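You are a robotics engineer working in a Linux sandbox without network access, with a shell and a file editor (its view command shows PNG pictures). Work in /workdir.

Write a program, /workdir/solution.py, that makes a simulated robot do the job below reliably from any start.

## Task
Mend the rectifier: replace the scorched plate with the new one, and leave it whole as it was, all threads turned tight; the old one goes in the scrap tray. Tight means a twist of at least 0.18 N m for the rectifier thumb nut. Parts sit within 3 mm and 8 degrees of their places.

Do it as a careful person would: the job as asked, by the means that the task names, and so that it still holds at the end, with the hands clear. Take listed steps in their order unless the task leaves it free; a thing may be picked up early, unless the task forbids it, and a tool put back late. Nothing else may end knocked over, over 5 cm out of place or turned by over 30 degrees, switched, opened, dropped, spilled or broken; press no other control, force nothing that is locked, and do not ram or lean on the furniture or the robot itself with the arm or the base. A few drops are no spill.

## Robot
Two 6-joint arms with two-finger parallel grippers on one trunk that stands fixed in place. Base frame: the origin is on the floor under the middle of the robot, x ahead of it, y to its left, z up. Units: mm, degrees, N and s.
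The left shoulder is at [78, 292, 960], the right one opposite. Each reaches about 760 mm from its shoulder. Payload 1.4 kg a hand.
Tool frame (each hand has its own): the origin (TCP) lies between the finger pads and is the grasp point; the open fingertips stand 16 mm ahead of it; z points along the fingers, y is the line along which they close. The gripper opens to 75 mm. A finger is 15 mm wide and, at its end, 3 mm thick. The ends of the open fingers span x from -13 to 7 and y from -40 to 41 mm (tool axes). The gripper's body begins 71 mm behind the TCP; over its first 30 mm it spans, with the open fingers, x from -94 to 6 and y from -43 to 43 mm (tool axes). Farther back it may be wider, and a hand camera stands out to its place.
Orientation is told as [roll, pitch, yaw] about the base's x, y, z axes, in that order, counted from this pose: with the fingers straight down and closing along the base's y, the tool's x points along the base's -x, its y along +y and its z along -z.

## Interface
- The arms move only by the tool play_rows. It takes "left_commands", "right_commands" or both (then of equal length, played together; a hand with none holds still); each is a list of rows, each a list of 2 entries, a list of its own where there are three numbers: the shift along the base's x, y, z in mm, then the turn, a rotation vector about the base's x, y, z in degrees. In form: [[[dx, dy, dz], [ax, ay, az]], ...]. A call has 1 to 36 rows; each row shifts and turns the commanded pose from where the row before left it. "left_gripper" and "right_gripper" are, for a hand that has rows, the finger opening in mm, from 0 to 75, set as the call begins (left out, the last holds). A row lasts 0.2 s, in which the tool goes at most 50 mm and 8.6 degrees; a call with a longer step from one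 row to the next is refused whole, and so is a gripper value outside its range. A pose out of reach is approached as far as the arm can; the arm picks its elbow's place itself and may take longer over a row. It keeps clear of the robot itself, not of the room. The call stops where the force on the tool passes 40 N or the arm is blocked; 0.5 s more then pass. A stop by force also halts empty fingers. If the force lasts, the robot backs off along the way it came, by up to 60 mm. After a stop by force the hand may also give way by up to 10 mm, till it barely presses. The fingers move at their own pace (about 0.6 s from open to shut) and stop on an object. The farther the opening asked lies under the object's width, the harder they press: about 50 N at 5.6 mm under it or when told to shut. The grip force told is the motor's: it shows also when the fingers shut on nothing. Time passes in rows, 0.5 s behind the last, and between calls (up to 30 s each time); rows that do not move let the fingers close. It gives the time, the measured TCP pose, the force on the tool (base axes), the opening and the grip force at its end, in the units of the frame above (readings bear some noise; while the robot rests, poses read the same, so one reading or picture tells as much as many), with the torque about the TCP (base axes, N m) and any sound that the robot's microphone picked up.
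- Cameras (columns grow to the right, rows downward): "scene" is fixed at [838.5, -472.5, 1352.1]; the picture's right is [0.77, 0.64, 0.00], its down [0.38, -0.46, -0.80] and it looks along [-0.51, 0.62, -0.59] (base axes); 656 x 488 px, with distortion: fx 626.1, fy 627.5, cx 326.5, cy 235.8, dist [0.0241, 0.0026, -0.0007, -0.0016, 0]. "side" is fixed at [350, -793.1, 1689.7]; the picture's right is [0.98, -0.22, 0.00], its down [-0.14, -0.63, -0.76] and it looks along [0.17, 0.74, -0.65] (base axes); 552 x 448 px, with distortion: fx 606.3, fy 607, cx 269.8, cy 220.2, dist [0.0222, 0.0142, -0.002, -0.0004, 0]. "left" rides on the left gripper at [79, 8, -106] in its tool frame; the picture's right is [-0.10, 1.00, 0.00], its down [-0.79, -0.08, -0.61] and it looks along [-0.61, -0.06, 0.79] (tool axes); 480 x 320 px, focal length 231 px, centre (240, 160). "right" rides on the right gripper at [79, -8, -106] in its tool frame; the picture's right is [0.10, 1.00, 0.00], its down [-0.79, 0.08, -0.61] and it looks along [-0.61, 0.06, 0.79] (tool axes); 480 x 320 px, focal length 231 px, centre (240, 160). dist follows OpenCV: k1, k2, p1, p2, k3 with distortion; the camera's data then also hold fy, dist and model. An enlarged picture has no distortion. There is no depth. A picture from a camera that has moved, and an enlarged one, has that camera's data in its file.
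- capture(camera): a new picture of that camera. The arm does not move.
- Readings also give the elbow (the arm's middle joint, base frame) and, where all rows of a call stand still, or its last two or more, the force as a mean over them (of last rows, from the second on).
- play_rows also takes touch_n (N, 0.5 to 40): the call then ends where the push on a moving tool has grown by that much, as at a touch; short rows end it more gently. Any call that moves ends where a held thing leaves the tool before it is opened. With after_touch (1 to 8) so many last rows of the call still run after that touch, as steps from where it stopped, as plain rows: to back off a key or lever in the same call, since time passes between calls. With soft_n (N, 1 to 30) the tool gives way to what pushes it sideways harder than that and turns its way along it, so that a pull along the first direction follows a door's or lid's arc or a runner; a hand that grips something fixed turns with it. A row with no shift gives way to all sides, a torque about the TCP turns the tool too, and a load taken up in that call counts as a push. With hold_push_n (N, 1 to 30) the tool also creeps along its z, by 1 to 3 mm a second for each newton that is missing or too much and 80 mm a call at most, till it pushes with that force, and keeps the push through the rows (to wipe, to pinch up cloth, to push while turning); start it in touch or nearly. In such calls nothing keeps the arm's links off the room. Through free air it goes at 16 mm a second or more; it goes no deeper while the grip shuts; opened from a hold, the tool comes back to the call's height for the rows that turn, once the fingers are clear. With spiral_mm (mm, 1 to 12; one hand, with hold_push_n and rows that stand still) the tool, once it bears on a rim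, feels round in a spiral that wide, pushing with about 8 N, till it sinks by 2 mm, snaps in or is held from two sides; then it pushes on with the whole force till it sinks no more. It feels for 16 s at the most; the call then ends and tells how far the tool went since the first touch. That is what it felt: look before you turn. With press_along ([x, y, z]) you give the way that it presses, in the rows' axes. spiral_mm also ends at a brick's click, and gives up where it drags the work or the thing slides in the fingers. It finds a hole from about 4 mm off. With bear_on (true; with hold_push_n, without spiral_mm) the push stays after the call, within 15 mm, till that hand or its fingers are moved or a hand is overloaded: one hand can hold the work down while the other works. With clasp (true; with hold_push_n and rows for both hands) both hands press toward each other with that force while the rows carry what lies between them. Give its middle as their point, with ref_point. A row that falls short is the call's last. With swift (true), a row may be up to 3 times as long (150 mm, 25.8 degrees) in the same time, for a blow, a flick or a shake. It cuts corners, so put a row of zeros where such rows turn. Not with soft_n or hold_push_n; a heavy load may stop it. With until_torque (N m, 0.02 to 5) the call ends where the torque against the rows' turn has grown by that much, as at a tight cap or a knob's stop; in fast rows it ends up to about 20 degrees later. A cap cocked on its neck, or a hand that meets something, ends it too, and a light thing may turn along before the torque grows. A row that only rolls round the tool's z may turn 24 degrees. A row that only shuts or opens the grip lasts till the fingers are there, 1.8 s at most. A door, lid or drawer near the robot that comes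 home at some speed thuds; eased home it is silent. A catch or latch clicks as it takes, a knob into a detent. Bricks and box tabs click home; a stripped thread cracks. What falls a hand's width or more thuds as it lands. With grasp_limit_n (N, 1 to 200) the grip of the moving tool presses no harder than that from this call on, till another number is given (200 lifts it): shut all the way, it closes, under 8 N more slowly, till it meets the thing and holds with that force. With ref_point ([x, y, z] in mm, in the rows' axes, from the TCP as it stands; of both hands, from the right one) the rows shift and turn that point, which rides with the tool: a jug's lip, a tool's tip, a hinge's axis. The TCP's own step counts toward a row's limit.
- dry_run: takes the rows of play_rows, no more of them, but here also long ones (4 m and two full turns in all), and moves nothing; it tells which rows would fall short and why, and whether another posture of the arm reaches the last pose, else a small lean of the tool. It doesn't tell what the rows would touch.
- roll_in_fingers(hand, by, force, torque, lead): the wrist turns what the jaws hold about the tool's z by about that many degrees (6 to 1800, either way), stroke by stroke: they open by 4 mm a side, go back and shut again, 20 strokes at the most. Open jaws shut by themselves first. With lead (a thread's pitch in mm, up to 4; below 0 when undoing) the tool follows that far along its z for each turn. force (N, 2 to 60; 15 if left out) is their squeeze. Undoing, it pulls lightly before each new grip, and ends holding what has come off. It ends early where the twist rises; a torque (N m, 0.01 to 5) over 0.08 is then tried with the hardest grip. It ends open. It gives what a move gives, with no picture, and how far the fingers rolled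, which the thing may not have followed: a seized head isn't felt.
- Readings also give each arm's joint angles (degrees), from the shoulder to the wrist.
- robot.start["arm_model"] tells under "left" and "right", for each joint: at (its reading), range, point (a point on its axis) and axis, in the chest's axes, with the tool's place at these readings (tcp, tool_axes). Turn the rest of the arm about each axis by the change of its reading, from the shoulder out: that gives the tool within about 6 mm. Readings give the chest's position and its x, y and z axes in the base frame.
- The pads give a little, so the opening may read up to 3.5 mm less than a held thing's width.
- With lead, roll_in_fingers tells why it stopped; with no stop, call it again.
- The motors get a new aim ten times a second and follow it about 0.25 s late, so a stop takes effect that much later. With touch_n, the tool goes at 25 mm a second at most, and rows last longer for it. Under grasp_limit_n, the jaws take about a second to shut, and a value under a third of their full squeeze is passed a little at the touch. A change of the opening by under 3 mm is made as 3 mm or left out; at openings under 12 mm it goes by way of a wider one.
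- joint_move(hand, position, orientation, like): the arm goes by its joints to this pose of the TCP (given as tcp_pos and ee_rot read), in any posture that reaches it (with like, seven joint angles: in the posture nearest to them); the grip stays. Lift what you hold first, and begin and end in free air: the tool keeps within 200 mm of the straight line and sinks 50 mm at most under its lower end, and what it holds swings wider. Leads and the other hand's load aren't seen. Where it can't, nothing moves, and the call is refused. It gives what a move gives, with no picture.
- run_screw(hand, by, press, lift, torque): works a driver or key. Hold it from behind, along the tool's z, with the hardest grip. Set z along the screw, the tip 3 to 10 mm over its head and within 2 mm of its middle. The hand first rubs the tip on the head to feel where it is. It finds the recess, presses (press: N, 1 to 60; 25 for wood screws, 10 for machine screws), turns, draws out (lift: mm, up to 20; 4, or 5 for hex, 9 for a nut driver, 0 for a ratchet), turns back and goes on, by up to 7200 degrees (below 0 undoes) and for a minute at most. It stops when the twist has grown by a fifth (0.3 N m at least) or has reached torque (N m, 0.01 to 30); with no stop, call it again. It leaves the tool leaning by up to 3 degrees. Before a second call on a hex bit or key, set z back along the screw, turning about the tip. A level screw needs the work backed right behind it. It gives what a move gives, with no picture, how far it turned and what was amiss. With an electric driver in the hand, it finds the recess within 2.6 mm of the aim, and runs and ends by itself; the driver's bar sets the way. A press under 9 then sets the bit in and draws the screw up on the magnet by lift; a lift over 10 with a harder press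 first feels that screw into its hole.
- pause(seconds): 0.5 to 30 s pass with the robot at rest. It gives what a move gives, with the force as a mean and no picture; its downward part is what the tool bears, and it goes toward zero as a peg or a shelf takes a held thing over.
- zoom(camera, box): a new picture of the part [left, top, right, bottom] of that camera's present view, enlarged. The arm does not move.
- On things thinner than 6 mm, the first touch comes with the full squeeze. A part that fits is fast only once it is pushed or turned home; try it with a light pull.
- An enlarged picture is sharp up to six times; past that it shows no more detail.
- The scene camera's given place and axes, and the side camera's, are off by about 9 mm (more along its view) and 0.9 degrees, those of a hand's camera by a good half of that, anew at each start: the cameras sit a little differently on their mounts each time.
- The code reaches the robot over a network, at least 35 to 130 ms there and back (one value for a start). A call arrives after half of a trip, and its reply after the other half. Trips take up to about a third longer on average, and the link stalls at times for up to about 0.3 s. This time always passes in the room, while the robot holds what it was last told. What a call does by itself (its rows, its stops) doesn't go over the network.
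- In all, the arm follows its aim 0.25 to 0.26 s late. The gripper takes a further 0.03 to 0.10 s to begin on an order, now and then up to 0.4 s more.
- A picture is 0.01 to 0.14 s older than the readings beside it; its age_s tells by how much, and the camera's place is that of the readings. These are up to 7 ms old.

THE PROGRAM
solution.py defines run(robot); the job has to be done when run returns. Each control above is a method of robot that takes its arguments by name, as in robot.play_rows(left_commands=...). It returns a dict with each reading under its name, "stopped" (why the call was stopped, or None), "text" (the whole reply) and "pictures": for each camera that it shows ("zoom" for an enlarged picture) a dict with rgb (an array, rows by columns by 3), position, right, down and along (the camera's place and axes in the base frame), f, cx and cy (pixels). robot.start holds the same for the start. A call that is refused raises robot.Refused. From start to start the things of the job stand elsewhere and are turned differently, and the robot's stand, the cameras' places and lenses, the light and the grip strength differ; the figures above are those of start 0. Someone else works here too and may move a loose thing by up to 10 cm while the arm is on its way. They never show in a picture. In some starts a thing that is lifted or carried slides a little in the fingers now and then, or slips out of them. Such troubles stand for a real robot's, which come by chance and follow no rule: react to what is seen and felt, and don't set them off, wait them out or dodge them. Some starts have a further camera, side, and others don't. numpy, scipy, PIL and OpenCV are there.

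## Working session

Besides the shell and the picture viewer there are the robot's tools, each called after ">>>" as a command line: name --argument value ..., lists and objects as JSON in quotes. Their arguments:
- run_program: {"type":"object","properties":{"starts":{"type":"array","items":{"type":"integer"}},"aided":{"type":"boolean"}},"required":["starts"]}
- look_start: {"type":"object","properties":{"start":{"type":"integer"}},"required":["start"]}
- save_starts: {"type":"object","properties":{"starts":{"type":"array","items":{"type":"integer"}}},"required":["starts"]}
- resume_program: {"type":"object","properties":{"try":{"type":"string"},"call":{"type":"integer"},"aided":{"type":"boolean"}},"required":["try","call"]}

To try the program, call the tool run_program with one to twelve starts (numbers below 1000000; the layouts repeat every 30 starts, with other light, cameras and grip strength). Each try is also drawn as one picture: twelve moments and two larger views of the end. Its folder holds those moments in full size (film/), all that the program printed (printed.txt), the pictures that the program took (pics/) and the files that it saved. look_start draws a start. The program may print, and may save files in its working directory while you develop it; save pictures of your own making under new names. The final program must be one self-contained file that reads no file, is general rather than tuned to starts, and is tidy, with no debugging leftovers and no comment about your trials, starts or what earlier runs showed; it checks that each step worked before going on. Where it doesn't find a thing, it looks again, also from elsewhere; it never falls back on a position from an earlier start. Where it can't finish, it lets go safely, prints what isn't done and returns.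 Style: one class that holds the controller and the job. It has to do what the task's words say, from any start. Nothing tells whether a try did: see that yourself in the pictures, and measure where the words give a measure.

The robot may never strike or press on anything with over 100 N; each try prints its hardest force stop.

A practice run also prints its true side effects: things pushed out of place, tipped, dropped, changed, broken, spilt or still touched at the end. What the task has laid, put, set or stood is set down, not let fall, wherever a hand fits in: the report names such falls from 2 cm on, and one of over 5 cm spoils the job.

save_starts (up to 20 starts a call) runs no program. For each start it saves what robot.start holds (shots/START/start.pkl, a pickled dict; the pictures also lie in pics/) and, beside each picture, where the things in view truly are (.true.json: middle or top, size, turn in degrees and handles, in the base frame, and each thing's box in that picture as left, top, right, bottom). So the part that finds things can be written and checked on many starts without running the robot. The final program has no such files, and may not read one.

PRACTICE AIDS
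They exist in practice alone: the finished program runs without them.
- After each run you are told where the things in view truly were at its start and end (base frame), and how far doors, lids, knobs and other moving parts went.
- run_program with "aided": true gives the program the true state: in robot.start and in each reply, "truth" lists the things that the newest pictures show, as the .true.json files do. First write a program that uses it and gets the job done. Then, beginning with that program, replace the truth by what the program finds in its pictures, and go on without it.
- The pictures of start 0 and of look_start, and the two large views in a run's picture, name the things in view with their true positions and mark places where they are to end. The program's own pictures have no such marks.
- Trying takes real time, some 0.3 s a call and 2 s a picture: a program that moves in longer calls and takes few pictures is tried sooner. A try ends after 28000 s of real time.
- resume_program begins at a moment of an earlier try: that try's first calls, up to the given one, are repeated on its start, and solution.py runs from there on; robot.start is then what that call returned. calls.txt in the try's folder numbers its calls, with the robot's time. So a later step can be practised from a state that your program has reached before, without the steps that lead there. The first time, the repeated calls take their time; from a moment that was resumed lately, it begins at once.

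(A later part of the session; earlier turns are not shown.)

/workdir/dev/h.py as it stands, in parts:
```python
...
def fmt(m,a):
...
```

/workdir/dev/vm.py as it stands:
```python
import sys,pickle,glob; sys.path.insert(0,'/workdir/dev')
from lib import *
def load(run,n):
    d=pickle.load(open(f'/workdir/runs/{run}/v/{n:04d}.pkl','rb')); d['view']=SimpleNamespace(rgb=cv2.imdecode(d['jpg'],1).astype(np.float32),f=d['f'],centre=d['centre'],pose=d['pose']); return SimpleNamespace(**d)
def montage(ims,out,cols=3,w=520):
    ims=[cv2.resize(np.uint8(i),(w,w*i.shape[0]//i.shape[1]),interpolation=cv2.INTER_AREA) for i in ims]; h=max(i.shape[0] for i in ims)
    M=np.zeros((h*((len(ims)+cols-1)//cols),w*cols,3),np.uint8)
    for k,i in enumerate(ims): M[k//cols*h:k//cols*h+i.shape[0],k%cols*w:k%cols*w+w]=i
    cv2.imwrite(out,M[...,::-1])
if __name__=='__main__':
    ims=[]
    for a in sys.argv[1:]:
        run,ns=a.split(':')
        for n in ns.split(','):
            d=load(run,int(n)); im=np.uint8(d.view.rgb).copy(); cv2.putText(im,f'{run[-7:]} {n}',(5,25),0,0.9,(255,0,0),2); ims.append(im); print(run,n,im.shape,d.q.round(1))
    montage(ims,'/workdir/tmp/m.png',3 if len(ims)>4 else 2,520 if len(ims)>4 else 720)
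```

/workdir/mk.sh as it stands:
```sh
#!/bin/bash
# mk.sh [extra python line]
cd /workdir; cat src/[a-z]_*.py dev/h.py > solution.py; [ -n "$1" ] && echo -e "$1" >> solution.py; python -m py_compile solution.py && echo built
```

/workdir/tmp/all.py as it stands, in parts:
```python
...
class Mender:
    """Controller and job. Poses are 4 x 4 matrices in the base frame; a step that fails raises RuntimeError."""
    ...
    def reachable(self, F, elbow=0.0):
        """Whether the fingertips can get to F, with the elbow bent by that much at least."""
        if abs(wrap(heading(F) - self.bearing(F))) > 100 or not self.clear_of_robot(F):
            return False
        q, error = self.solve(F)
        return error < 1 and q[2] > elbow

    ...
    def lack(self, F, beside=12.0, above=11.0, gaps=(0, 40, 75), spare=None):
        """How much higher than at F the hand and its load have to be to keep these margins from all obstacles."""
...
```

>>> run_program --starts '[232,233,234,235,236,237,238,239,240,241,242,243]' --aided false

```text
start 232: the program ran to its end; ended at 1354 s after 565 calls; force stops 0; side effects: none; picture: runs/039_start232/film.png
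truly, at the start (base frame, mm): black lug middle [538.0, 199.0, 776.0], turned -45.0 degrees; rectifier plate middle [548.0, 209.0, 784.0], turned -45.0 degrees; plate spacer middle [548.0, 209.0, 792.0], turned -45.0 degrees; rectifier plate middle [548.0, 209.0, 800.0], turned -45.0 degrees; plate spacer middle [548.0, 209.0, 808.0], turned -45.0 degrees; new plate middle [438.0, 311.0, 760.0], turned -45.0 degrees; plate spacer middle [548.0, 209.0, 824.0], turned -45.0 degrees; rectifier plate middle [548.0, 209.0, 832.0], turned -45.0 degrees; red lug middle [538.0, 199.0, 840.0], turned -45.0 degrees; stack insulator middle [548.0, 209.0, 848.0], turned -45.0 degrees; pressure ring middle [548.0, 209.0, 856.0], turned -45.0 degrees; rectifier thumb nut middle [548.0, 209.0, 867.0], turned -45.0 degrees; scorched plate middle [548.0, 209.0, 816.0], turned -45.0 degrees; scrap top [611.0, 76.0, 744.0], turned -70.0 degrees; plate rest middle [438.0, 311.0, 751.0], turned -45.0 degrees; vacuum tube middle [477.0, 456.0, 785.0], turned -45.0 degrees
truly, at the end (base frame, mm): black lug middle [539.0, 200.0, 776.0], turned -47.0 degrees; rectifier plate middle [548.0, 210.0, 784.0], turned -47.0 degrees; rectifier plate middle [548.0, 210.0, 800.0], turned -47.0 degrees; new plate middle [549.0, 209.0, 816.0], turned -47.0 degrees; rectifier plate middle [549.0, 210.0, 832.0], turned -47.0 degrees; red lug middle [539.0, 201.0, 840.0], turned -47.0 degrees; stack insulator middle [549.0, 209.0, 848.0], turned -42.0 degrees; pressure ring middle [549.0, 210.0, 856.0], turned -41.0 degrees; rectifier thumb nut middle [548.0, 210.0, 867.0], turned -123.0 degrees; scorched plate middle [608.0, 75.0, 748.0], turned -23.0 degrees; scrap top [611.0, 76.0, 744.0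], turned -70.0 degrees; plate rest middle [437.0, 311.0, 751.0], turned -45.0 degrees; rectifier block middle [548.0, 210.0, 809.0], turned -47.0 degrees; vacuum tube middle [548.0, 386.0, 789.0], turned -45.0 degrees; vacuum tube middle [583.0, 350.0, 785.0], turned -45.0 degrees; vacuum tube middle [512.0, 421.0, 787.0], turned -45.0 degrees
truly, parts that move: winder spindle turns from 0 (shut) to 360 (open) degrees: 0 at the start, 0 to 0 on the way, 0 at the end
The rectifier is mended.

start 233: the program ran to its end; ended at 959 s after 433 calls; force stops 0; side effects: none; picture: runs/039_start233/film.png
truly, at the start (base frame, mm): black lug middle [468.0, 199.0, 776.0], turned -45.0 degrees; rectifier plate middle [477.0, 209.0, 784.0], turned -45.0 degrees; rectifier plate middle [477.0, 209.0, 800.0], turned -45.0 degrees; new plate middle [368.0, 311.0, 760.0], turned -45.0 degrees; rectifier plate middle [477.0, 209.0, 832.0], turned -45.0 degrees; red lug middle [468.0, 199.0, 840.0], turned -45.0 degrees; stack insulator middle [477.0, 209.0, 848.0], turned -45.0 degrees; pressure ring middle [477.0, 209.0, 856.0], turned -45.0 degrees; rectifier thumb nut middle [477.0, 209.0, 867.0], turned -45.0 degrees; scorched plate middle [477.0, 209.0, 816.0], turned -45.0 degrees; scrap top [603.0, 109.0, 744.0], turned -52.0 degrees; plate rest middle [368.0, 311.0, 751.0], turned -45.0 degrees; vacuum tube middle [477.0, 385.0, 789.0], turned -45.0 degrees; vacuum tube middle [442.0, 421.0, 787.0], turned -45.0 degrees; rectifier block middle [477.0, 209.0, 809.0], turned -45.0 degrees; vacuum tube middle [407.0, 456.0, 785.0], turned -45.0 degrees
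truly, at the end (base frame, mm): black lug middle [468.0, 202.0, 776.0], turned -49.0 degrees; rectifier plate middle [478.0, 211.0, 784.0], turned -49.0 degrees; rectifier plate middle [478.0, 211.0, 800.0], turned -49.0 degrees; new plate middle [478.0, 210.0, 816.0], turned -48.0 degrees; rectifier plate middle [478.0, 211.0, 832.0], turned -49.0 degrees; red lug middle [468.0, 201.0, 840.0], turned -48.0 degrees; stack insulator middle [478.0, 211.0, 848.0], turned -49.0 degrees; pressure ring middle [478.0, 211.0, 856.0], turned -41.0 degrees; rectifier thumb nut middle [478.0, 211.0, 867.0], turned -122.0 degrees; scorched plate middle [601.0, 110.0, 748.0], turned -9.0 degrees; scrap top [603.0, 109.0, 744.0], turned -52.0 degrees; plate rest middle [366.0, 311.0, 751.0], turned -45.0 degrees; rectifier block middle [478.0, 211.0, 809.0], turned -49.0 degrees; vacuum tube middle [477.0, 385.0, 789.0], turned -45.0 degrees; vacuum tube middle [513.0, 350.0, 785.0], turned -45.0 degrees; vacuum tube middle [442.0, 421.0, 787.0], turned -45.0 degrees
truly, parts that move: winder spindle turns from 0 (shut) to 360 (open) degrees: 0 at the start, 0 to 0 on the way, 0 at the end; counter reset key slides from 0 (shut) to 2 (open) mm: -0 at the start, -0 to -0 on the way, -0 at the end; winder crank turns from 0 (shut) to 360 (open) degrees: 0 at the start, 0 to 0 on the way, 0 at the end
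Trouble: stopped in row 6 (left hand): the held thing left the tool; the commanded pose is now the measured one
The rectifier is mended.

start 234: the program ran to its end; ended at 941 s after 426 calls; force stops 0; side effects: none; picture: runs/039_start234/film.png
truly, at the start (base frame, mm): black lug middle [432.0, 93.0, 776.0], turned -45.0 degrees; rectifier plate middle [442.0, 103.0, 784.0], turned -45.0 degrees; rectifier plate middle [442.0, 103.0, 800.0], turned -45.0 degrees; new plate middle [332.0, 205.0, 760.0], turned -45.0 degrees; rectifier plate middle [442.0, 103.0, 832.0], turned -45.0 degrees; red lug middle [432.0, 93.0, 840.0], turned -45.0 degrees; stack insulator middle [442.0, 103.0, 848.0], turned -45.0 degrees; pressure ring middle [442.0, 103.0, 856.0], turned -45.0 degrees; rectifier thumb nut middle [442.0, 103.0, 867.0], turned -45.0 degrees; scorched plate middle [442.0, 103.0, 816.0], turned -45.0 degrees; scrap top [526.0, -47.0, 744.0], turned -44.0 degrees; plate rest middle [332.0, 205.0, 751.0], turned -45.0 degrees; vacuum tube middle [442.0, 279.0, 789.0], turned -45.0 degrees; vacuum tube middle [407.0, 315.0, 787.0], turned -45.0 degrees; rectifier block middle [442.0, 103.0, 809.0], turned -45.0 degrees; vacuum tube middle [371.0, 350.0, 785.0], turned -45.0 degrees
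truly, at the end (base frame, mm): black lug middle [432.0, 93.0, 776.0], turned -45.0 degrees; rectifier plate middle [442.0, 102.0, 784.0], turned -45.0 degrees; rectifier plate middle [442.0, 102.0, 800.0], turned -45.0 degrees; new plate middle [443.0, 102.0, 816.0], turned -46.0 degrees; rectifier plate middle [443.0, 102.0, 832.0], turned -46.0 degrees; red lug middle [433.0, 93.0, 840.0], turned -46.0 degrees; stack insulator middle [443.0, 102.0, 848.0], turned -45.0 degrees; pressure ring middle [443.0, 102.0, 856.0], turned -46.0 degrees; rectifier thumb nut middle [442.0, 102.0, 867.0], turned -103.0 degrees; scorched plate middle [511.0, -42.0, 748.0], turned -37.0 degrees; scrap top [526.0, -47.0, 744.0], turned -44.0 degrees; plate rest middle [331.0, 205.0, 751.0], turned -45.0 degrees; vacuum tube middle [442.0, 279.0, 789.0], turned -45.0 degrees; rectifier block middle [442.0, 102.0, 809.0], turned -45.0 degrees; vacuum tube middle [407.0, 315.0, 787.0], turned -45.0 degrees; vacuum tube middle [477.0, 244.0, 785.0], turned -45.0 degrees
truly, parts that move: winder spindle turns from 0 (shut) to 360 (open) degrees: 0 at the start, 0 to 0 on the way, 0 at the end; counter reset key slides from 0 (shut) to 2 (open) mm: -0 at the start, -0 to -0 on the way, -0 at the end; winder crank turns from 0 (shut) to 360 (open) degrees: 0 at the start, 0 to 0 on the way, 0 at the end
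The rectifier is mended.

start 235: the program ran to its end; ended at 961 s after 434 calls; force stops 0; side effects: none; picture: runs/039_start235/film.png
truly, at the start (base frame, mm): black lug middle [432.0, 93.0, 776.0], turned -45.0 degrees; rectifier plate middle [442.0, 103.0, 784.0], turned -45.0 degrees; rectifier plate middle [442.0, 103.0, 800.0], turned -45.0 degrees; new plate middle [332.0, 205.0, 760.0], turned -45.0 degrees; rectifier plate middle [442.0, 103.0, 832.0], turned -45.0 degrees; red lug middle [432.0, 93.0, 840.0], turned -45.0 degrees; stack insulator middle [442.0, 103.0, 848.0], turned -45.0 degrees; pressure ring middle [442.0, 103.0, 856.0], turned -45.0 degrees; rectifier thumb nut middle [442.0, 103.0, 867.0], turned -45.0 degrees; scorched plate middle [442.0, 103.0, 816.0], turned -45.0 degrees; scrap top [520.0, -51.0, 744.0], turned -32.0 degrees; plate rest middle [332.0, 205.0, 751.0], turned -45.0 degrees; vacuum tube middle [442.0, 279.0, 789.0], turned -45.0 degrees; vacuum tube middle [407.0, 315.0, 787.0], turned -45.0 degrees; rectifier block middle [442.0, 103.0, 809.0], turned -45.0 degrees; vacuum tube middle [477.0, 244.0, 785.0], turned -45.0 degrees
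truly, at the end (base frame, mm): black lug middle [433.0, 93.0, 776.0], turned -45.0 degrees; rectifier plate middle [442.0, 103.0, 784.0], turned -45.0 degrees; rectifier plate middle [442.0, 103.0, 800.0], turned -45.0 degrees; new plate middle [442.0, 102.0, 816.0], turned -46.0 degrees; rectifier plate middle [443.0, 102.0, 832.0], turned -46.0 degrees; red lug middle [433.0, 93.0, 840.0], turned -47.0 degrees; stack insulator middle [443.0, 102.0, 848.0], turned -35.0 degrees; pressure ring middle [442.0, 103.0, 856.0], turned -39.0 degrees; rectifier thumb nut middle [442.0, 103.0, 867.0], turned -97.0 degrees; scorched plate middle [509.0, -33.0, 748.0], turned -38.0 degrees; scrap top [520.0, -51.0, 744.0], turned -32.0 degrees; plate rest middle [332.0, 205.0, 751.0], turned -45.0 degrees; vacuum tube middle [442.0, 279.0, 789.0], turned -45.0 degrees; vacuum tube middle [407.0, 315.0, 787.0], turned -45.0 degrees; rectifier block middle [442.0, 103.0, 809.0], turned -45.0 degrees; vacuum tube middle [477.0, 244.0, 785.0], turned -45.0 degrees
truly, parts that move: winder spindle turns from 0 (shut) to 360 (open) degrees: 0 at the start, 0 to 0 on the way, 0 at the end; counter reset key slides from 0 (shut) to 2 (open) mm: -0 at the start, -0 to -0 on the way, -0 at the end; winder crank turns from 0 (shut) to 360 (open) degrees: 0 at the start, 0 to 0 on the way, 0 at the end
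The rectifier is mended.

start 236: the program ran to its end; ended at 978 s after 444 calls; force stops 0; side effects: none; picture: runs/039_start236/film.png
truly, at the start (base frame, mm): black lug middle [468.0, 129.0, 776.0], turned -45.0 degrees; rectifier plate middle [477.0, 138.0, 784.0], turned -45.0 degrees; plate spacer middle [477.0, 138.0, 792.0], turned -45.0 degrees; rectifier plate middle [477.0, 138.0, 800.0], turned -45.0 degrees; plate spacer middle [477.0, 138.0, 808.0], turned -45.0 degrees; new plate middle [368.0, 241.0, 760.0], turned -45.0 degrees; plate spacer middle [477.0, 138.0, 824.0], turned -45.0 degrees; rectifier plate middle [477.0, 138.0, 832.0], turned -45.0 degrees; red lug middle [468.0, 129.0, 840.0], turned -45.0 degrees; stack insulator middle [477.0, 138.0, 848.0], turned -45.0 degrees; pressure ring middle [477.0, 138.0, 856.0], turned -45.0 degrees; rectifier thumb nut middle [477.0, 138.0, 867.0], turned -45.0 degrees; scorched plate middle [477.0, 138.0, 816.0], turned -45.0 degrees; scrap top [544.0, -14.0, 744.0], turned -50.0 degrees; plate rest middle [368.0, 241.0, 751.0], turned -45.0 degrees; vacuum tube middle [406.0, 386.0, 785.0], turned -45.0 degrees
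truly, at the end (base frame, mm): black lug middle [467.0, 129.0, 776.0], turned -45.0 degrees; rectifier plate middle [477.0, 138.0, 784.0], turned -45.0 degrees; plate spacer middle [477.0, 138.0, 792.0], turned -45.0 degrees; rectifier plate middle [477.0, 138.0, 800.0], turned -45.0 degrees; plate spacer middle [477.0, 138.0, 808.0], turned -45.0 degrees; new plate middle [477.0, 138.0, 816.0], turned -47.0 degrees; plate spacer middle [477.0, 138.0, 824.0], turned -41.0 degrees; rectifier plate middle [477.0, 138.0, 832.0], turned -46.0 degrees; red lug middle [467.0, 129.0, 840.0], turned -48.0 degrees; stack insulator middle [477.0, 139.0, 848.0], turned -44.0 degrees; pressure ring middle [477.0, 139.0, 856.0], turned -44.0 degrees; rectifier thumb nut middle [477.0, 138.0, 867.0], turned -111.0 degrees; scorched plate middle [534.0, -5.0, 748.0], turned -33.0 degrees; scrap top [544.0, -14.0, 744.0], turned -50.0 degrees; plate rest middle [367.0, 240.0, 751.0], turned -45.0 degrees; rectifier block middle [477.0, 138.0, 809.0], turned -45.0 degrees
The rectifier is mended.

start 237: the program ran to its end; ended at 999 s after 460 calls; force stops 0; side effects: none; picture: runs/039_start237/film.png
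truly, at the start (base frame, mm): black lug middle [397.0, 58.0, 776.0], turned -45.0 degrees; rectifier plate middle [407.0, 67.0, 784.0], turned -45.0 degrees; rectifier plate middle [407.0, 67.0, 800.0], turned -45.0 degrees; new plate middle [297.0, 170.0, 760.0], turned -45.0 degrees; rectifier plate middle [407.0, 67.0, 832.0], turned -45.0 degrees; red lug middle [397.0, 58.0, 840.0], turned -45.0 degrees; stack insulator middle [407.0, 67.0, 848.0], turned -45.0 degrees; pressure ring middle [407.0, 67.0, 856.0], turned -45.0 degrees; rectifier thumb nut middle [407.0, 67.0, 867.0], turned -45.0 degrees; scorched plate middle [407.0, 67.0, 816.0], turned -45.0 degrees; scrap top [487.0, -102.0, 744.0], turned -49.0 degrees; plate rest middle [297.0, 170.0, 751.0], turned -45.0 degrees; vacuum tube middle [407.0, 244.0, 789.0], turned -45.0 degrees; vacuum tube middle [371.0, 279.0, 787.0], turned -45.0 degrees; vacuum tube middle [442.0, 209.0, 785.0], turned -45.0 degrees; rectifier block middle [407.0, 67.0, 809.0], turned -45.0 degrees
truly, at the end (base frame, mm): black lug middle [397.0, 57.0, 776.0], turned -45.0 degrees; rectifier plate middle [406.0, 67.0, 784.0], turned -45.0 degrees; rectifier plate middle [406.0, 67.0, 800.0], turned -45.0 degrees; new plate middle [406.0, 66.0, 816.0], turned -45.0 degrees; rectifier plate middle [406.0, 66.0, 832.0], turned -46.0 degrees; red lug middle [396.0, 57.0, 840.0], turned -46.0 degrees; stack insulator middle [406.0, 67.0, 848.0], turned 41.0 degrees; pressure ring middle [406.0, 67.0, 856.0], turned -40.0 degrees; rectifier thumb nut middle [407.0, 67.0, 867.0], turned -95.0 degrees; scorched plate middle [470.0, -91.0, 748.0], turned -42.0 degrees; scrap top [487.0, -102.0, 744.0], turned -49.0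 degrees; plate rest middle [297.0, 170.0, 751.0], turned -45.0 degrees; vacuum tube middle [407.0, 244.0, 789.0], turned -45.0 degrees; vacuum tube middle [371.0, 279.0, 787.0], turned -45.0 degrees; vacuum tube middle [442.0, 209.0, 785.0], turned -45.0 degrees; rectifier block middle [407.0, 67.0, 809.0], turned -45.0 degrees
truly, parts that move: winder spindle turns from 0 (shut) to 360 (open) degrees: 0 at the start, 0 to 0 on the way, 0 at the end; counter reset key slides from 0 (shut) to 2 (open) mm: -0 at the start, -0 to -0 on the way, -0 at the end; winder crank turns from 0 (shut) to 360 (open) degrees: 0 at the start, 0 to 0 on the way, 0 at the end
The rectifier is mended.

start 238: the program ran to its end; ended at 987 s after 444 calls; force stops 0; side effects: none; picture: runs/039_start238/film.png
truly, at the start (base frame, mm): black lug middle [468.0, 129.0, 776.0], turned -45.0 degrees; rectifier plate middle [477.0, 138.0, 784.0], turned -45.0 degrees; plate spacer middle [477.0, 138.0, 792.0], turned -45.0 degrees; rectifier plate middle [477.0, 138.0, 800.0], turned -45.0 degrees; plate spacer middle [477.0, 138.0, 808.0], turned -45.0 degrees; new plate middle [368.0, 241.0, 760.0], turned -45.0 degrees; plate spacer middle [477.0, 138.0, 824.0], turned -45.0 degrees; rectifier plate middle [477.0, 138.0, 832.0], turned -45.0 degrees; red lug middle [468.0, 129.0, 840.0], turned -45.0 degrees; stack insulator middle [477.0, 138.0, 848.0], turned -45.0 degrees; pressure ring middle [477.0, 138.0, 856.0], turned -45.0 degrees; rectifier thumb nut middle [477.0, 138.0, 867.0], turned -45.0 degrees; scorched plate middle [477.0, 138.0, 816.0], turned -45.0 degrees; scrap top [572.0, -4.0, 744.0], turned -67.0 degrees; plate rest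 middle [368.0, 241.0, 751.0], turned -45.0 degrees; vacuum tube middle [442.0, 350.0, 787.0], turned -45.0 degrees
truly, at the end (base frame, mm): black lug middle [468.0, 129.0, 776.0], turned -45.0 degrees; rectifier plate middle [477.0, 138.0, 784.0], turned -45.0 degrees; plate spacer middle [477.0, 138.0, 792.0], turned -45.0 degrees; rectifier plate middle [477.0, 138.0, 800.0], turned -45.0 degrees; plate spacer middle [477.0, 138.0, 808.0], turned -45.0 degrees; new plate middle [478.0, 138.0, 816.0], turned -45.0 degrees; plate spacer middle [478.0, 138.0, 824.0], turned -38.0 degrees; rectifier plate middle [478.0, 138.0, 832.0], turned -46.0 degrees; red lug middle [468.0, 128.0, 840.0], turned -45.0 degrees; stack insulator middle [478.0, 138.0, 848.0], turned -41.0 degrees; pressure ring middle [478.0, 138.0, 856.0], turned -45.0 degrees; rectifier thumb nut middle [477.0, 138.0, 867.0], turned -105.0 degrees; scorched plate middle [570.0, -4.0, 748.0], turned -32.0 degrees; scrap top [572.0, -4.0, 744.0], turned -67.0 degrees; plate rest middle [366.0, 240.0, 751.0], turned -45.0 degrees; rectifier block middle [477.0, 138.0, 809.0], turned -46.0 degrees
The rectifier is mended.

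start 239: the program ran to its end; ended at 927 s after 410 calls; force stops 0; side effects: none; picture: runs/039_start239/film.png
truly, at the start (base frame, mm): black lug middle [468.0, 199.0, 776.0], turned -45.0 degrees; rectifier plate middle [477.0, 209.0, 784.0], turned -45.0 degrees; plate spacer middle [477.0, 209.0, 792.0], turned -45.0 degrees; rectifier plate middle [477.0, 209.0, 800.0], turned -45.0 degrees; plate spacer middle [477.0, 209.0, 808.0], turned -45.0 degrees; new plate middle [368.0, 311.0, 760.0], turned -45.0 degrees; plate spacer middle [477.0, 209.0, 824.0], turned -45.0 degrees; rectifier plate middle [477.0, 209.0, 832.0], turned -45.0 degrees; red lug middle [468.0, 199.0, 840.0], turned -45.0 degrees; stack insulator middle [477.0, 209.0, 848.0], turned -45.0 degrees; pressure ring middle [477.0, 209.0, 856.0], turned -45.0 degrees; rectifier thumb nut middle [477.0, 209.0, 867.0], turned -45.0 degrees; scorched plate middle [477.0, 209.0, 816.0], turned -45.0 degrees; scrap top [565.0, 42.0, 744.0], turned -58.0 degrees; vacuum tube middle [442.0, 421.0, 787.0], turned -45.0 degrees; plate rest middle [368.0, 311.0, 751.0], turned -45.0 degrees
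truly, at the end (base frame, mm): black lug middle [468.0, 199.0, 776.0], turned -45.0 degrees; rectifier plate middle [477.0, 209.0, 784.0], turned -45.0 degrees; plate spacer middle [477.0, 209.0, 792.0], turned -45.0 degrees; rectifier plate middle [477.0, 209.0, 800.0], turned -45.0 degrees; plate spacer middle [477.0, 209.0, 808.0], turned -45.0 degrees; new plate middle [478.0, 209.0, 816.0], turned -45.0 degrees; plate spacer middle [478.0, 208.0, 824.0], turned -37.0 degrees; rectifier plate middle [477.0, 208.0, 832.0], turned -45.0 degrees; red lug middle [468.0, 200.0, 840.0], turned -46.0 degrees; stack insulator middle [478.0, 209.0, 848.0], turned -44.0 degrees; pressure ring middle [478.0, 208.0, 856.0], turned -41.0 degrees; rectifier thumb nut middle [477.0, 209.0, 867.0], turned -109.0 degrees; scorched plate middle [563.0, 43.0, 748.0], turned -28.0 degrees; scrap top [565.0, 42.0, 744.0], turned -58.0 degrees; plate rest middle [366.0, 311.0, 751.0], turned -45.0 degrees; rectifier block middle [477.0, 209.0, 809.0], turned -45.0 degrees
The rectifier is mended.

start 240: the program ran to its end; ended at 1044 s after 478 calls; force stops 0; side effects: none; picture: runs/039_start240/film.png
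truly, at the start (base frame, mm): black lug middle [538.0, 129.0, 776.0], turned -45.0 degrees; rectifier plate middle [548.0, 138.0, 784.0], turned -45.0 degrees; rectifier plate middle [548.0, 138.0, 800.0], turned -45.0 degrees; new plate middle [438.0, 241.0, 760.0], turned -45.0 degrees; rectifier plate middle [548.0, 138.0, 832.0], turned -45.0 degrees; red lug middle [538.0, 129.0, 840.0], turned -45.0 degrees; stack insulator middle [548.0, 138.0, 848.0], turned -45.0 degrees; pressure ring middle [548.0, 138.0, 856.0], turned -45.0 degrees; rectifier thumb nut middle [548.0, 138.0, 867.0], turned -45.0 degrees; scorched plate middle [548.0, 138.0, 816.0], turned -45.0 degrees; scrap top [621.0, -15.0, 744.0], turned -44.0 degrees; plate rest middle [438.0, 241.0, 751.0], turned -45.0 degrees; vacuum tube middle [477.0, 386.0, 785.0], turned -45.0 degrees; vacuum tube middle [513.0, 350.0, 787.0], turned -45.0 degrees; vacuum tube middle [548.0, 315.0, 789.0], turned -45.0 degrees; vacuum tube middle [583.0, 280.0, 785.0], turned -45.0 degrees
truly, at the end (base frame, mm): black lug middle [538.0, 129.0, 776.0], turned -45.0 degrees; rectifier plate middle [548.0, 138.0, 784.0], turned -45.0 degrees; rectifier plate middle [548.0, 138.0, 800.0], turned -45.0 degrees; new plate middle [548.0, 138.0, 816.0], turned -46.0 degrees; rectifier plate middle [549.0, 138.0, 832.0], turned -46.0 degrees; red lug middle [539.0, 129.0, 840.0], turned -46.0 degrees; stack insulator middle [548.0, 139.0, 848.0], turned -39.0 degrees; pressure ring middle [548.0, 138.0, 856.0], turned -39.0 degrees; rectifier thumb nut middle [548.0, 138.0, 867.0], turned -104.0 degrees; scorched plate middle [609.0, -7.0, 748.0], turned -31.0 degrees; scrap top [621.0, -15.0, 744.0],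 turned -44.0 degrees; plate rest middle [436.0, 241.0, 751.0], turned -45.0 degrees; rectifier block middle [548.0, 138.0, 809.0], turned -45.0 degrees; vacuum tube middle [548.0, 315.0, 789.0], turned -45.0 degrees; vacuum tube middle [583.0, 280.0, 785.0], turned -45.0 degrees; vacuum tube middle [513.0, 350.0, 787.0], turned -45.0 degrees
truly, parts that move: winder spindle turns from 0 (shut) to 360 (open) degrees: 0 at the start, 0 to 0 on the way, 0 at the end; counter reset key slides from 0 (shut) to 2 (open) mm: -0 at the start, -0 to -0 on the way, -0 at the end
The rectifier is mended.

start 241: the program ran to its end; ended at 1072 s after 482 calls; force stops 0; side effects: none; picture: runs/039_start241/film.png
truly, at the start (base frame, mm): black lug middle [503.0, 93.0, 776.0], turned -45.0 degrees; rectifier plate middle [513.0, 103.0, 784.0], turned -45.0 degrees; rectifier plate middle [513.0, 103.0, 800.0], turned -45.0 degrees; new plate middle [403.0, 205.0, 760.0], turned -45.0 degrees; rectifier plate middle [513.0, 103.0, 832.0], turned -45.0 degrees; red lug middle [503.0, 93.0, 840.0], turned -45.0 degrees; stack insulator middle [513.0, 103.0, 848.0], turned -45.0 degrees; pressure ring middle [513.0, 103.0, 856.0], turned -45.0 degrees; rectifier thumb nut middle [513.0, 103.0, 867.0], turned -45.0 degrees; scorched plate middle [513.0, 103.0, 816.0], turned -45.0 degrees; scrap top [551.0, -53.0, 744.0], turned -32.0 degrees; plate rest middle [403.0, 205.0, 751.0], turned -45.0 degrees; vacuum tube middle [442.0, 350.0, 785.0], turned -45.0 degrees; vacuum tube middle [477.0, 315.0, 787.0], turned -45.0 degrees; vacuum tube middle [513.0, 280.0, 789.0], turned -45.0 degrees; vacuum tube middle [548.0, 244.0, 785.0],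 turned -45.0 degrees
truly, at the end (base frame, mm): black lug middle [503.0, 93.0, 776.0], turned -45.0 degrees; rectifier plate middle [513.0, 103.0, 784.0], turned -45.0 degrees; rectifier plate middle [513.0, 103.0, 800.0], turned -45.0 degrees; new plate middle [512.0, 102.0, 816.0], turned -45.0 degrees; rectifier plate middle [512.0, 103.0, 832.0], turned -46.0 degrees; red lug middle [503.0, 94.0, 840.0], turned -46.0 degrees; stack insulator middle [513.0, 103.0, 848.0], turned -58.0 degrees; pressure ring middle [512.0, 103.0, 856.0], turned -40.0 degrees; rectifier thumb nut middle [513.0, 103.0, 867.0], turned -98.0 degrees; scorched plate middle [550.0, -51.0, 748.0], turned -37.0 degrees; scrap top [551.0, -53.0, 744.0], turned -32.0 degrees; plate rest middle [402.0, 205.0, 751.0], turned -45.0 degrees; rectifier block middle [513.0, 103.0, 809.0], turned -45.0 degrees; vacuum tube middle [513.0, 280.0, 789.0], turned -45.0 degrees; vacuum tube middle [477.0, 315.0, 787.0], turned -45.0 degrees; vacuum tube middle [548.0, 244.0, 785.0], turned -45.0 degrees
truly, parts that move: winder spindle turns from 0 (shut) to 360 (open) degrees: 0 at the start, 0 to 0 on the way, 0 at the end
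Trouble: stopped in row 12 (left hand): the held thing left the tool; the commanded pose is now the measured one
The rectifier is mended.

start 242: the program ran to its end; ended at 975 s after 445 calls; force stops 0; side effects: none; picture: runs/039_start242/film.png
truly, at the start (base frame, mm): black lug middle [503.0, 164.0, 776.0], turned -45.0 degrees; rectifier plate middle [513.0, 173.0, 784.0], turned -45.0 degrees; rectifier plate middle [513.0, 173.0, 800.0], turned -45.0 degrees; new plate middle [403.0, 276.0, 760.0], turned -45.0 degrees; rectifier plate middle [513.0, 173.0, 832.0], turned -45.0 degrees; red lug middle [503.0, 164.0, 840.0], turned -45.0 degrees; stack insulator middle [513.0, 173.0, 848.0], turned -45.0 degrees; pressure ring middle [513.0, 173.0, 856.0], turned -45.0 degrees; rectifier thumb nut middle [513.0, 173.0, 867.0], turned -45.0 degrees; scorched plate middle [513.0, 173.0, 816.0], turned -45.0 degrees; scrap top [666.0, 82.0, 744.0], turned -9.0 degrees; plate rest middle [403.0, 276.0, 751.0], turned -45.0 degrees; vacuum tube middle [477.0, 385.0, 787.0], turned -45.0 degrees; vacuum tube middle [513.0, 350.0, 789.0], turned -45.0 degrees; vacuum tube middle [442.0, 421.0, 785.0], turned -45.0 degrees; rectifier block middle [513.0, 173.0, 809.0], turned -45.0 degrees
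truly, at the end (base frame, mm): black lug middle [503.0, 163.0, 776.0], turned -46.0 degrees; rectifier plate middle [512.0, 172.0, 784.0], turned -46.0 degrees; rectifier plate middle [512.0, 172.0, 800.0], turned -46.0 degrees; new plate middle [512.0, 172.0, 816.0], turned -46.0 degrees; rectifier plate middle [512.0, 172.0, 832.0], turned -46.0 degrees; red lug middle [503.0, 163.0, 840.0], turned -46.0 degrees; stack insulator middle [513.0, 173.0, 848.0], turned -40.0 degrees; pressure ring middle [513.0, 173.0, 856.0], turned -40.0 degrees; rectifier thumb nut middle [513.0, 172.0, 867.0], turned -102.0 degrees; scorched plate middle [662.0, 69.0, 748.0], turned -11.0 degrees; scrap top [666.0, 82.0, 744.0], turned -9.0 degrees; plate rest middle [402.0, 276.0, 751.0], turned -45.0 degrees; rectifier block middle [513.0, 172.0, 809.0], turned -46.0 degrees; vacuum tube middle [513.0, 350.0, 789.0], turned -45.0 degrees; vacuum tube middle [548.0, 315.0, 785.0], turned -45.0 degrees; vacuum tube middle [477.0, 385.0, 787.0], turned -45.0 degrees
truly, parts that move: winder spindle turns from 0 (shut) to 360 (open) degrees: 0 at the start, 0 to 0 on the way, 0 at the end; counter reset key slides from 0 (shut) to 2 (open) mm: -0 at the start, -0 to -0 on the way, -0 at the end; winder crank turns from 0 (shut) to 360 (open) degrees: 0 at the start, 0 to 0 on the way, 0 at the end
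The rectifier is mended.

start 243: the program ran to its end; ended at 951 s after 431 calls; force stops 0; side effects: none; picture: runs/039_start243/film.png
truly, at the start (base frame, mm): black lug middle [468.0, 199.0, 776.0], turned -45.0 degrees; rectifier plate middle [477.0, 209.0, 784.0], turned -45.0 degrees; plate spacer middle [477.0, 209.0, 792.0], turned -45.0 degrees; rectifier plate middle [477.0, 209.0, 800.0], turned -45.0 degrees; plate spacer middle [477.0, 209.0, 808.0], turned -45.0 degrees; new plate middle [368.0, 311.0, 760.0], turned -45.0 degrees; plate spacer middle [477.0, 209.0, 824.0], turned -45.0 degrees; rectifier plate middle [477.0, 209.0, 832.0], turned -45.0 degrees; red lug middle [468.0, 199.0, 840.0], turned -45.0 degrees; stack insulator middle [477.0, 209.0, 848.0], turned -45.0 degrees; pressure ring middle [477.0, 209.0, 856.0], turned -45.0 degrees; rectifier thumb nut middle [477.0, 209.0, 867.0], turned -45.0 degrees; scorched plate middle [477.0, 209.0, 816.0], turned -45.0 degrees; scrap top [555.0, 105.0, 744.0], turned -51.0 degrees; vacuum tube middle [442.0, 421.0, 787.0], turned -45.0 degrees; vacuum tube middle [407.0, 456.0, 785.0], turned -45.0 degrees
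truly, at the end (base frame, mm): black lug middle [468.0, 199.0, 776.0], turned -46.0 degrees; rectifier plate middle [477.0, 208.0, 784.0], turned -46.0 degrees; plate spacer middle [477.0, 208.0, 792.0], turned -46.0 degrees; rectifier plate middle [477.0, 208.0, 800.0], turned -46.0 degrees; plate spacer middle [477.0, 208.0, 808.0], turned -46.0 degrees; new plate middle [478.0, 208.0, 816.0], turned -46.0 degrees; plate spacer middle [477.0, 208.0, 824.0], turned -38.0 degrees; rectifier plate middle [478.0, 208.0, 832.0], turned -46.0 degrees; red lug middle [468.0, 199.0, 840.0], turned -46.0 degrees; stack insulator middle [478.0, 209.0, 848.0], turned -42.0 degrees; pressure ring middle [478.0, 208.0, 856.0], turned -45.0 degrees; rectifier thumb nut middle [477.0, 208.0, 867.0], turned -115.0 degrees; scorched plate middle [552.0, 104.0, 748.0], turned -22.0 degrees; scrap top [555.0, 105.0, 744.0], turned -51.0 degrees; plate rest middle [367.0, 311.0, 751.0], turned -45.0 degrees; rectifier block middle [477.0, 208.0, 809.0], turned -45.0 degrees
Trouble: the hand cannot get at the new plate
The rectifier is mended.
```

```bash
cd /workdir; cp -r src tmp/src_v8; tail -12 runs/039_start243/calls.txt | cut -c1-260; cat dev/pm.py; ls runs/039_start243/pics | head -8; ls runs/039_start243/pics | wc -l
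```

```text
420 930.4 s play_rows
421 931.9 s play_rows
422 933.4 s play_rows
423 935.2 s play_rows
424 937.0 s play_rows
425 938.6 s play_rows
426 940.0 s play_rows
427 940.9 s play_rows
428 945.7 s play_rows
429 945.8 s zoom
430 946.6 s zoom
431 951.1 s play_rows
"""montage of a harness-free run's pictures: run:n,n"""
import sys,glob; sys.path.insert(0,'/workdir/dev')
from vm import *
ims=[]
for a in sys.argv[1:]:
    run,ns=a.split(':')
    for n in ns.split(','):
        f=sorted(glob.glob(f'/workdir/runs/{run}/pics/{int(n):03d}_*.png'))[0]
        im=cv2.imread(f)[...,::-1].copy(); cv2.putText(im,f'{run[-3:]} {f.split("/")[-1][:-4]}',(5,25),0,0.9,(255,0,0),2); ims.append(im)
montage(ims,'/workdir/tmp/m.png',3 if len(ims)>4 else 2,520 if len(ims)>4 else 720)
000_left.json
000_left.png
000_right.json
000_right.png
000_scene.json
000_scene.png
000_side.json
000_side.png
202
```

```bash
cd /workdir && cat > dev/pl.py <<'EOF'
"""list a harness-free run's zoom pictures: call, clock, where the camera looks on the bench (S frame)"""
import sys,glob,json,numpy as np
run=sys.argv[1]; a,b=int(sys.argv[2]),int(sys.argv[3]); sx,sy=float(sys.argv[4]),float(sys.argv[5])
clock={int(l.split()[0]):l.split()[1] for l in open(f'/workdir/runs/{run}/calls.txt') if l[0].isdigit()}
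c,s=np.cos(np.radians(45)),np.sin(np.radians(45)); R=np.array([[c,-s],[s,c]])
for f in sorted(glob.glob(f'/workdir/runs/{run}/pics/*zoom*.json')):
    n=int(f.split('/')[-1].split('_')[0])
    if a<=n<=b:
        d=json.load(open(f)); p=np.array(d['position']); ray=np.array(d['along'])+np.array(d['right'])*(240-d['cx'])/d['f']+np.array(d['down'])*(160-d['cy'])/d['f']
        P=p+ray*(750-p[2])/ray[2]; print(n,clock.get(n),'cam',(R@(p[:2]-[sx,sy])).round(),round(p[2]-740),'looks',(R@(P[:2]-[sx,sy])).round(),'f',round(d['f']))
EOF
python dev/pl.py 039_start243 150 240 477 209; ls runs/039_start243/pics | tail -5
```

```text
157 372.4 cam [ -73. -118.] 112 looks [  34. -120.] f 841
159 378.2 cam [-113.   -8.] 238 looks [90. 12.] f 638
162 384.0 cam [-111.  -20.] 200 looks [124.  25.] f 561
170 402.6 cam [-193.  -97.] 115 looks [-84. -89.] f 514
173 406.9 cam [-111.    5.] 240 looks [87.  0.] f 638
175 409.3 cam [-114.    6.] 192 looks [138.   1.] f 544
183 432.5 cam [-245.  -95.] 116 looks [-136.  -97.] f 578
185 436.8 cam [-100.  -53.] 239 looks [60. 32.] f 661
187 439.1 cam [-105.  -53.] 190 looks [85. 46.] f 578
195 454.0 cam [ -37. -107.] 116 looks [  74. -110.] f 974
197 457.9 cam [-114.    5.] 241 looks [64. -0.] f 661
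199 461.8 cam [-95. -60.] 178 looks [93. 62.] f 544
205 478.3 cam [  1. -73.] 154 looks [147. -15.] f 319
206 478.4 cam [  1. -73.] 154 looks [188.   3.] f 597
210 487.9 cam [ -1. -73.] 148 looks [131. -20.] f 514
212 488.8 cam [-94. -61.] 244 looks [58. 35.] f 578
215 495.2 cam [-94. -61.] 244 looks [42. 26.] f 712
216 497.1 cam [-94. -61.] 244 looks [57. 40.] f 578
218 501.1 cam [-295. -120.] 277 looks [-231.  -24.] f 370
220 503.6 cam [-247. -102.] 149 looks [-142.    9.] f 487
222 509.8 cam [-264.   -1.] 128 looks [-134.   -2.] f 487
228 521.8 cam [-113.    7.] 238 looks [51.  1.] f 712
229 521.9 cam [-113.    7.] 238 looks [208.  -4.] f 597
457_zoom.png
480_zoom.json
480_zoom.png
481_zoom.json
481_zoom.png
```

```bash
cd /workdir && python dev/pl.py 039_start243 0 150 477 209 | head -32
```

```text
4 8.2 cam [-153. -108.] 286 looks [69.  5.] f 463
5 9.6 cam [-153. -108.] 286 looks [88. 64.] f 804
8 18.9 cam [ -48. -126.] 264 looks [32. 83.] f 771
11 22.4 cam [-130.   36.] 264 looks [ 88. -17.] f 771
13 26.9 cam [-128.  -21.] 258 looks [90. 20.] f 740
16 31.6 cam [-348.  -93.] 247 looks [  20. -112.] f 231
18 35.3 cam [-262.  -95.] 244 looks [  97. -121.] f 231
20 36.3 cam [-169.  -95.] 244 looks [ 192. -116.] f 231
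24 41.5 cam [-135. -115.] 114 looks [  -7. -119.] f 638
26 46.5 cam [-135. -115.] 114 looks [  -7. -119.] f 881
29 56.3 cam [-118.  -23.] 242 looks [91. 22.] f 661
31 61.6 cam [ -28. -112.] 238 looks [23. 88.] f 638
34 66.0 cam [-110.   27.] 238 looks [ 88. -17.] f 638
36 71.8 cam [-209. -130.] 251 looks [42. 33.] f 514
39 76.3 cam [ 14. -69.] 140 looks [139. -18.] f 330
41 78.9 cam [-212. -132.] 250 looks [42. 33.] f 529
42 80.9 cam [-212. -132.] 250 looks [-4. -8.] f 336
45 84.4 cam [-246. -103.] 149 looks [-139.    9.] f 500
48 90.0 cam [-350.  -92.] 247 looks [  24. -108.] f 231
50 97.8 cam [-261.  -93.] 242 looks [  98. -116.] f 231
52 105.6 cam [-171.  -94.] 240 looks [ 188. -113.] f 231
55 113.5 cam [-113.    5.] 238 looks [92. -0.] f 638
57 122.1 cam [-94.  65.] 237 looks [ 78. -47.] f 638
69 162.4 cam [-94.  64.] 215 looks [ 92. -55.] f 578
79 192.7 cam [-94.  65.] 214 looks [ 94. -55.] f 578
88 220.4 cam [-96.  62.] 216 looks [ 94. -53.] f 597
101 255.6 cam [-94.  65.] 216 looks [ 91. -54.] f 597
117 286.5 cam [-93.  63.] 218 looks [ 89. -52.] f 597
131 314.9 cam [-112. -101.] 116 looks [  -4. -103.] f 804
134 320.3 cam [-100.  -53.] 237 looks [81. 45.] f 638
136 327.9 cam [-100.  -54.] 213 looks [99. 57.] f 578
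145 344.8 cam [-154. -106.] 115 looks [ -48. -105.] f 771
```

```bash
cd /workdir && python dev/pm.py 039_start243:42,45,48,218,220,222
```

```text
(no output)
```

View /workdir/tmp/m.png

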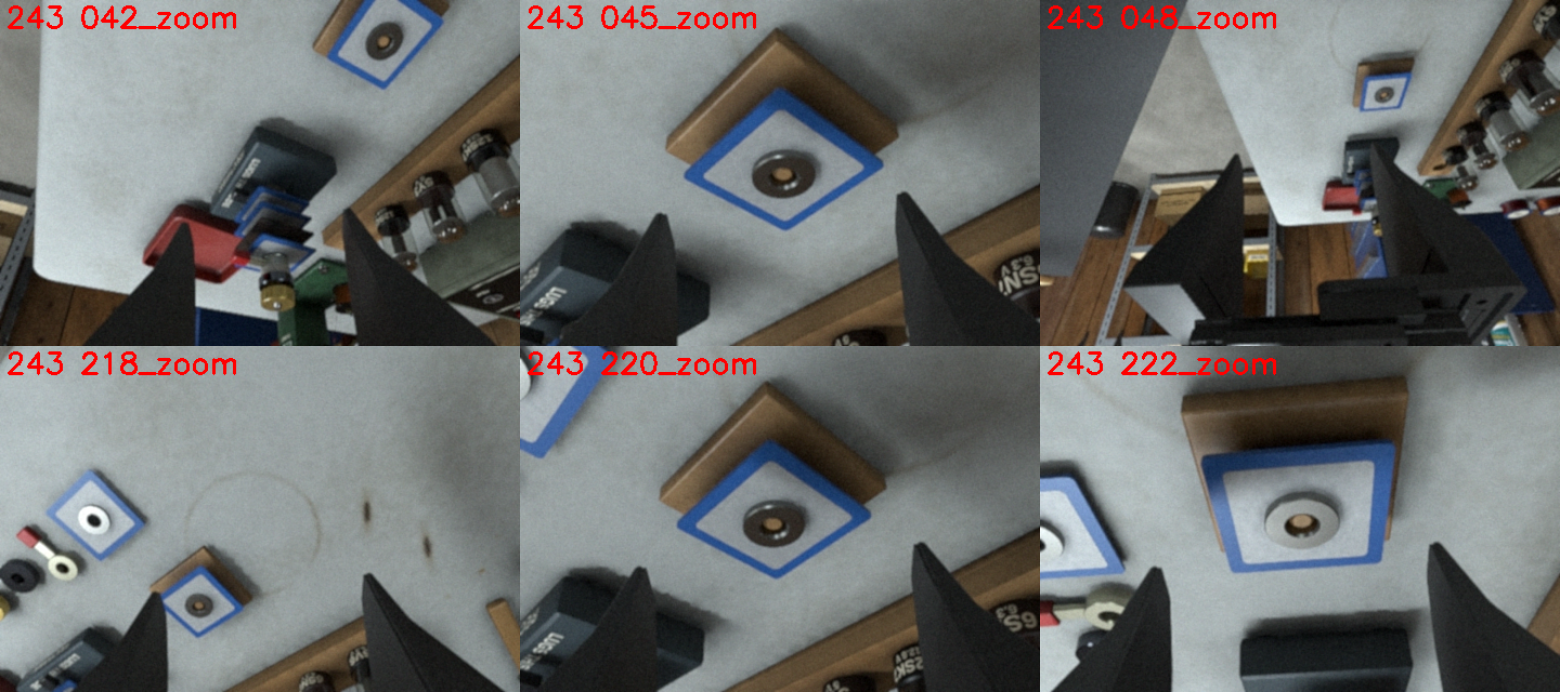

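```bash
cd /workdir && cat >> dev/h.py <<'EOF'
_wg=Mender.way_to_grip
def way_to_grip(m,p):
    F=p.place@p.grip; P('wtg',p.name,fmt(m,p.place),'rest',m.rest is not None and fmt(m,m.rest),'lack',round(m.lack(F,6,-1,[p.opening],p),1),m.reachable(F),len(m.tried),'lim',m.limits[2,0],'lean',round(np.degrees(np.arcsin(abs(m.tips[0,2])))))
    return _wg(m,p)
Mender.way_to_grip=way_to_grip
EOF
./mk.sh "PAD=True; CAP=1700"
```

```text
built
```

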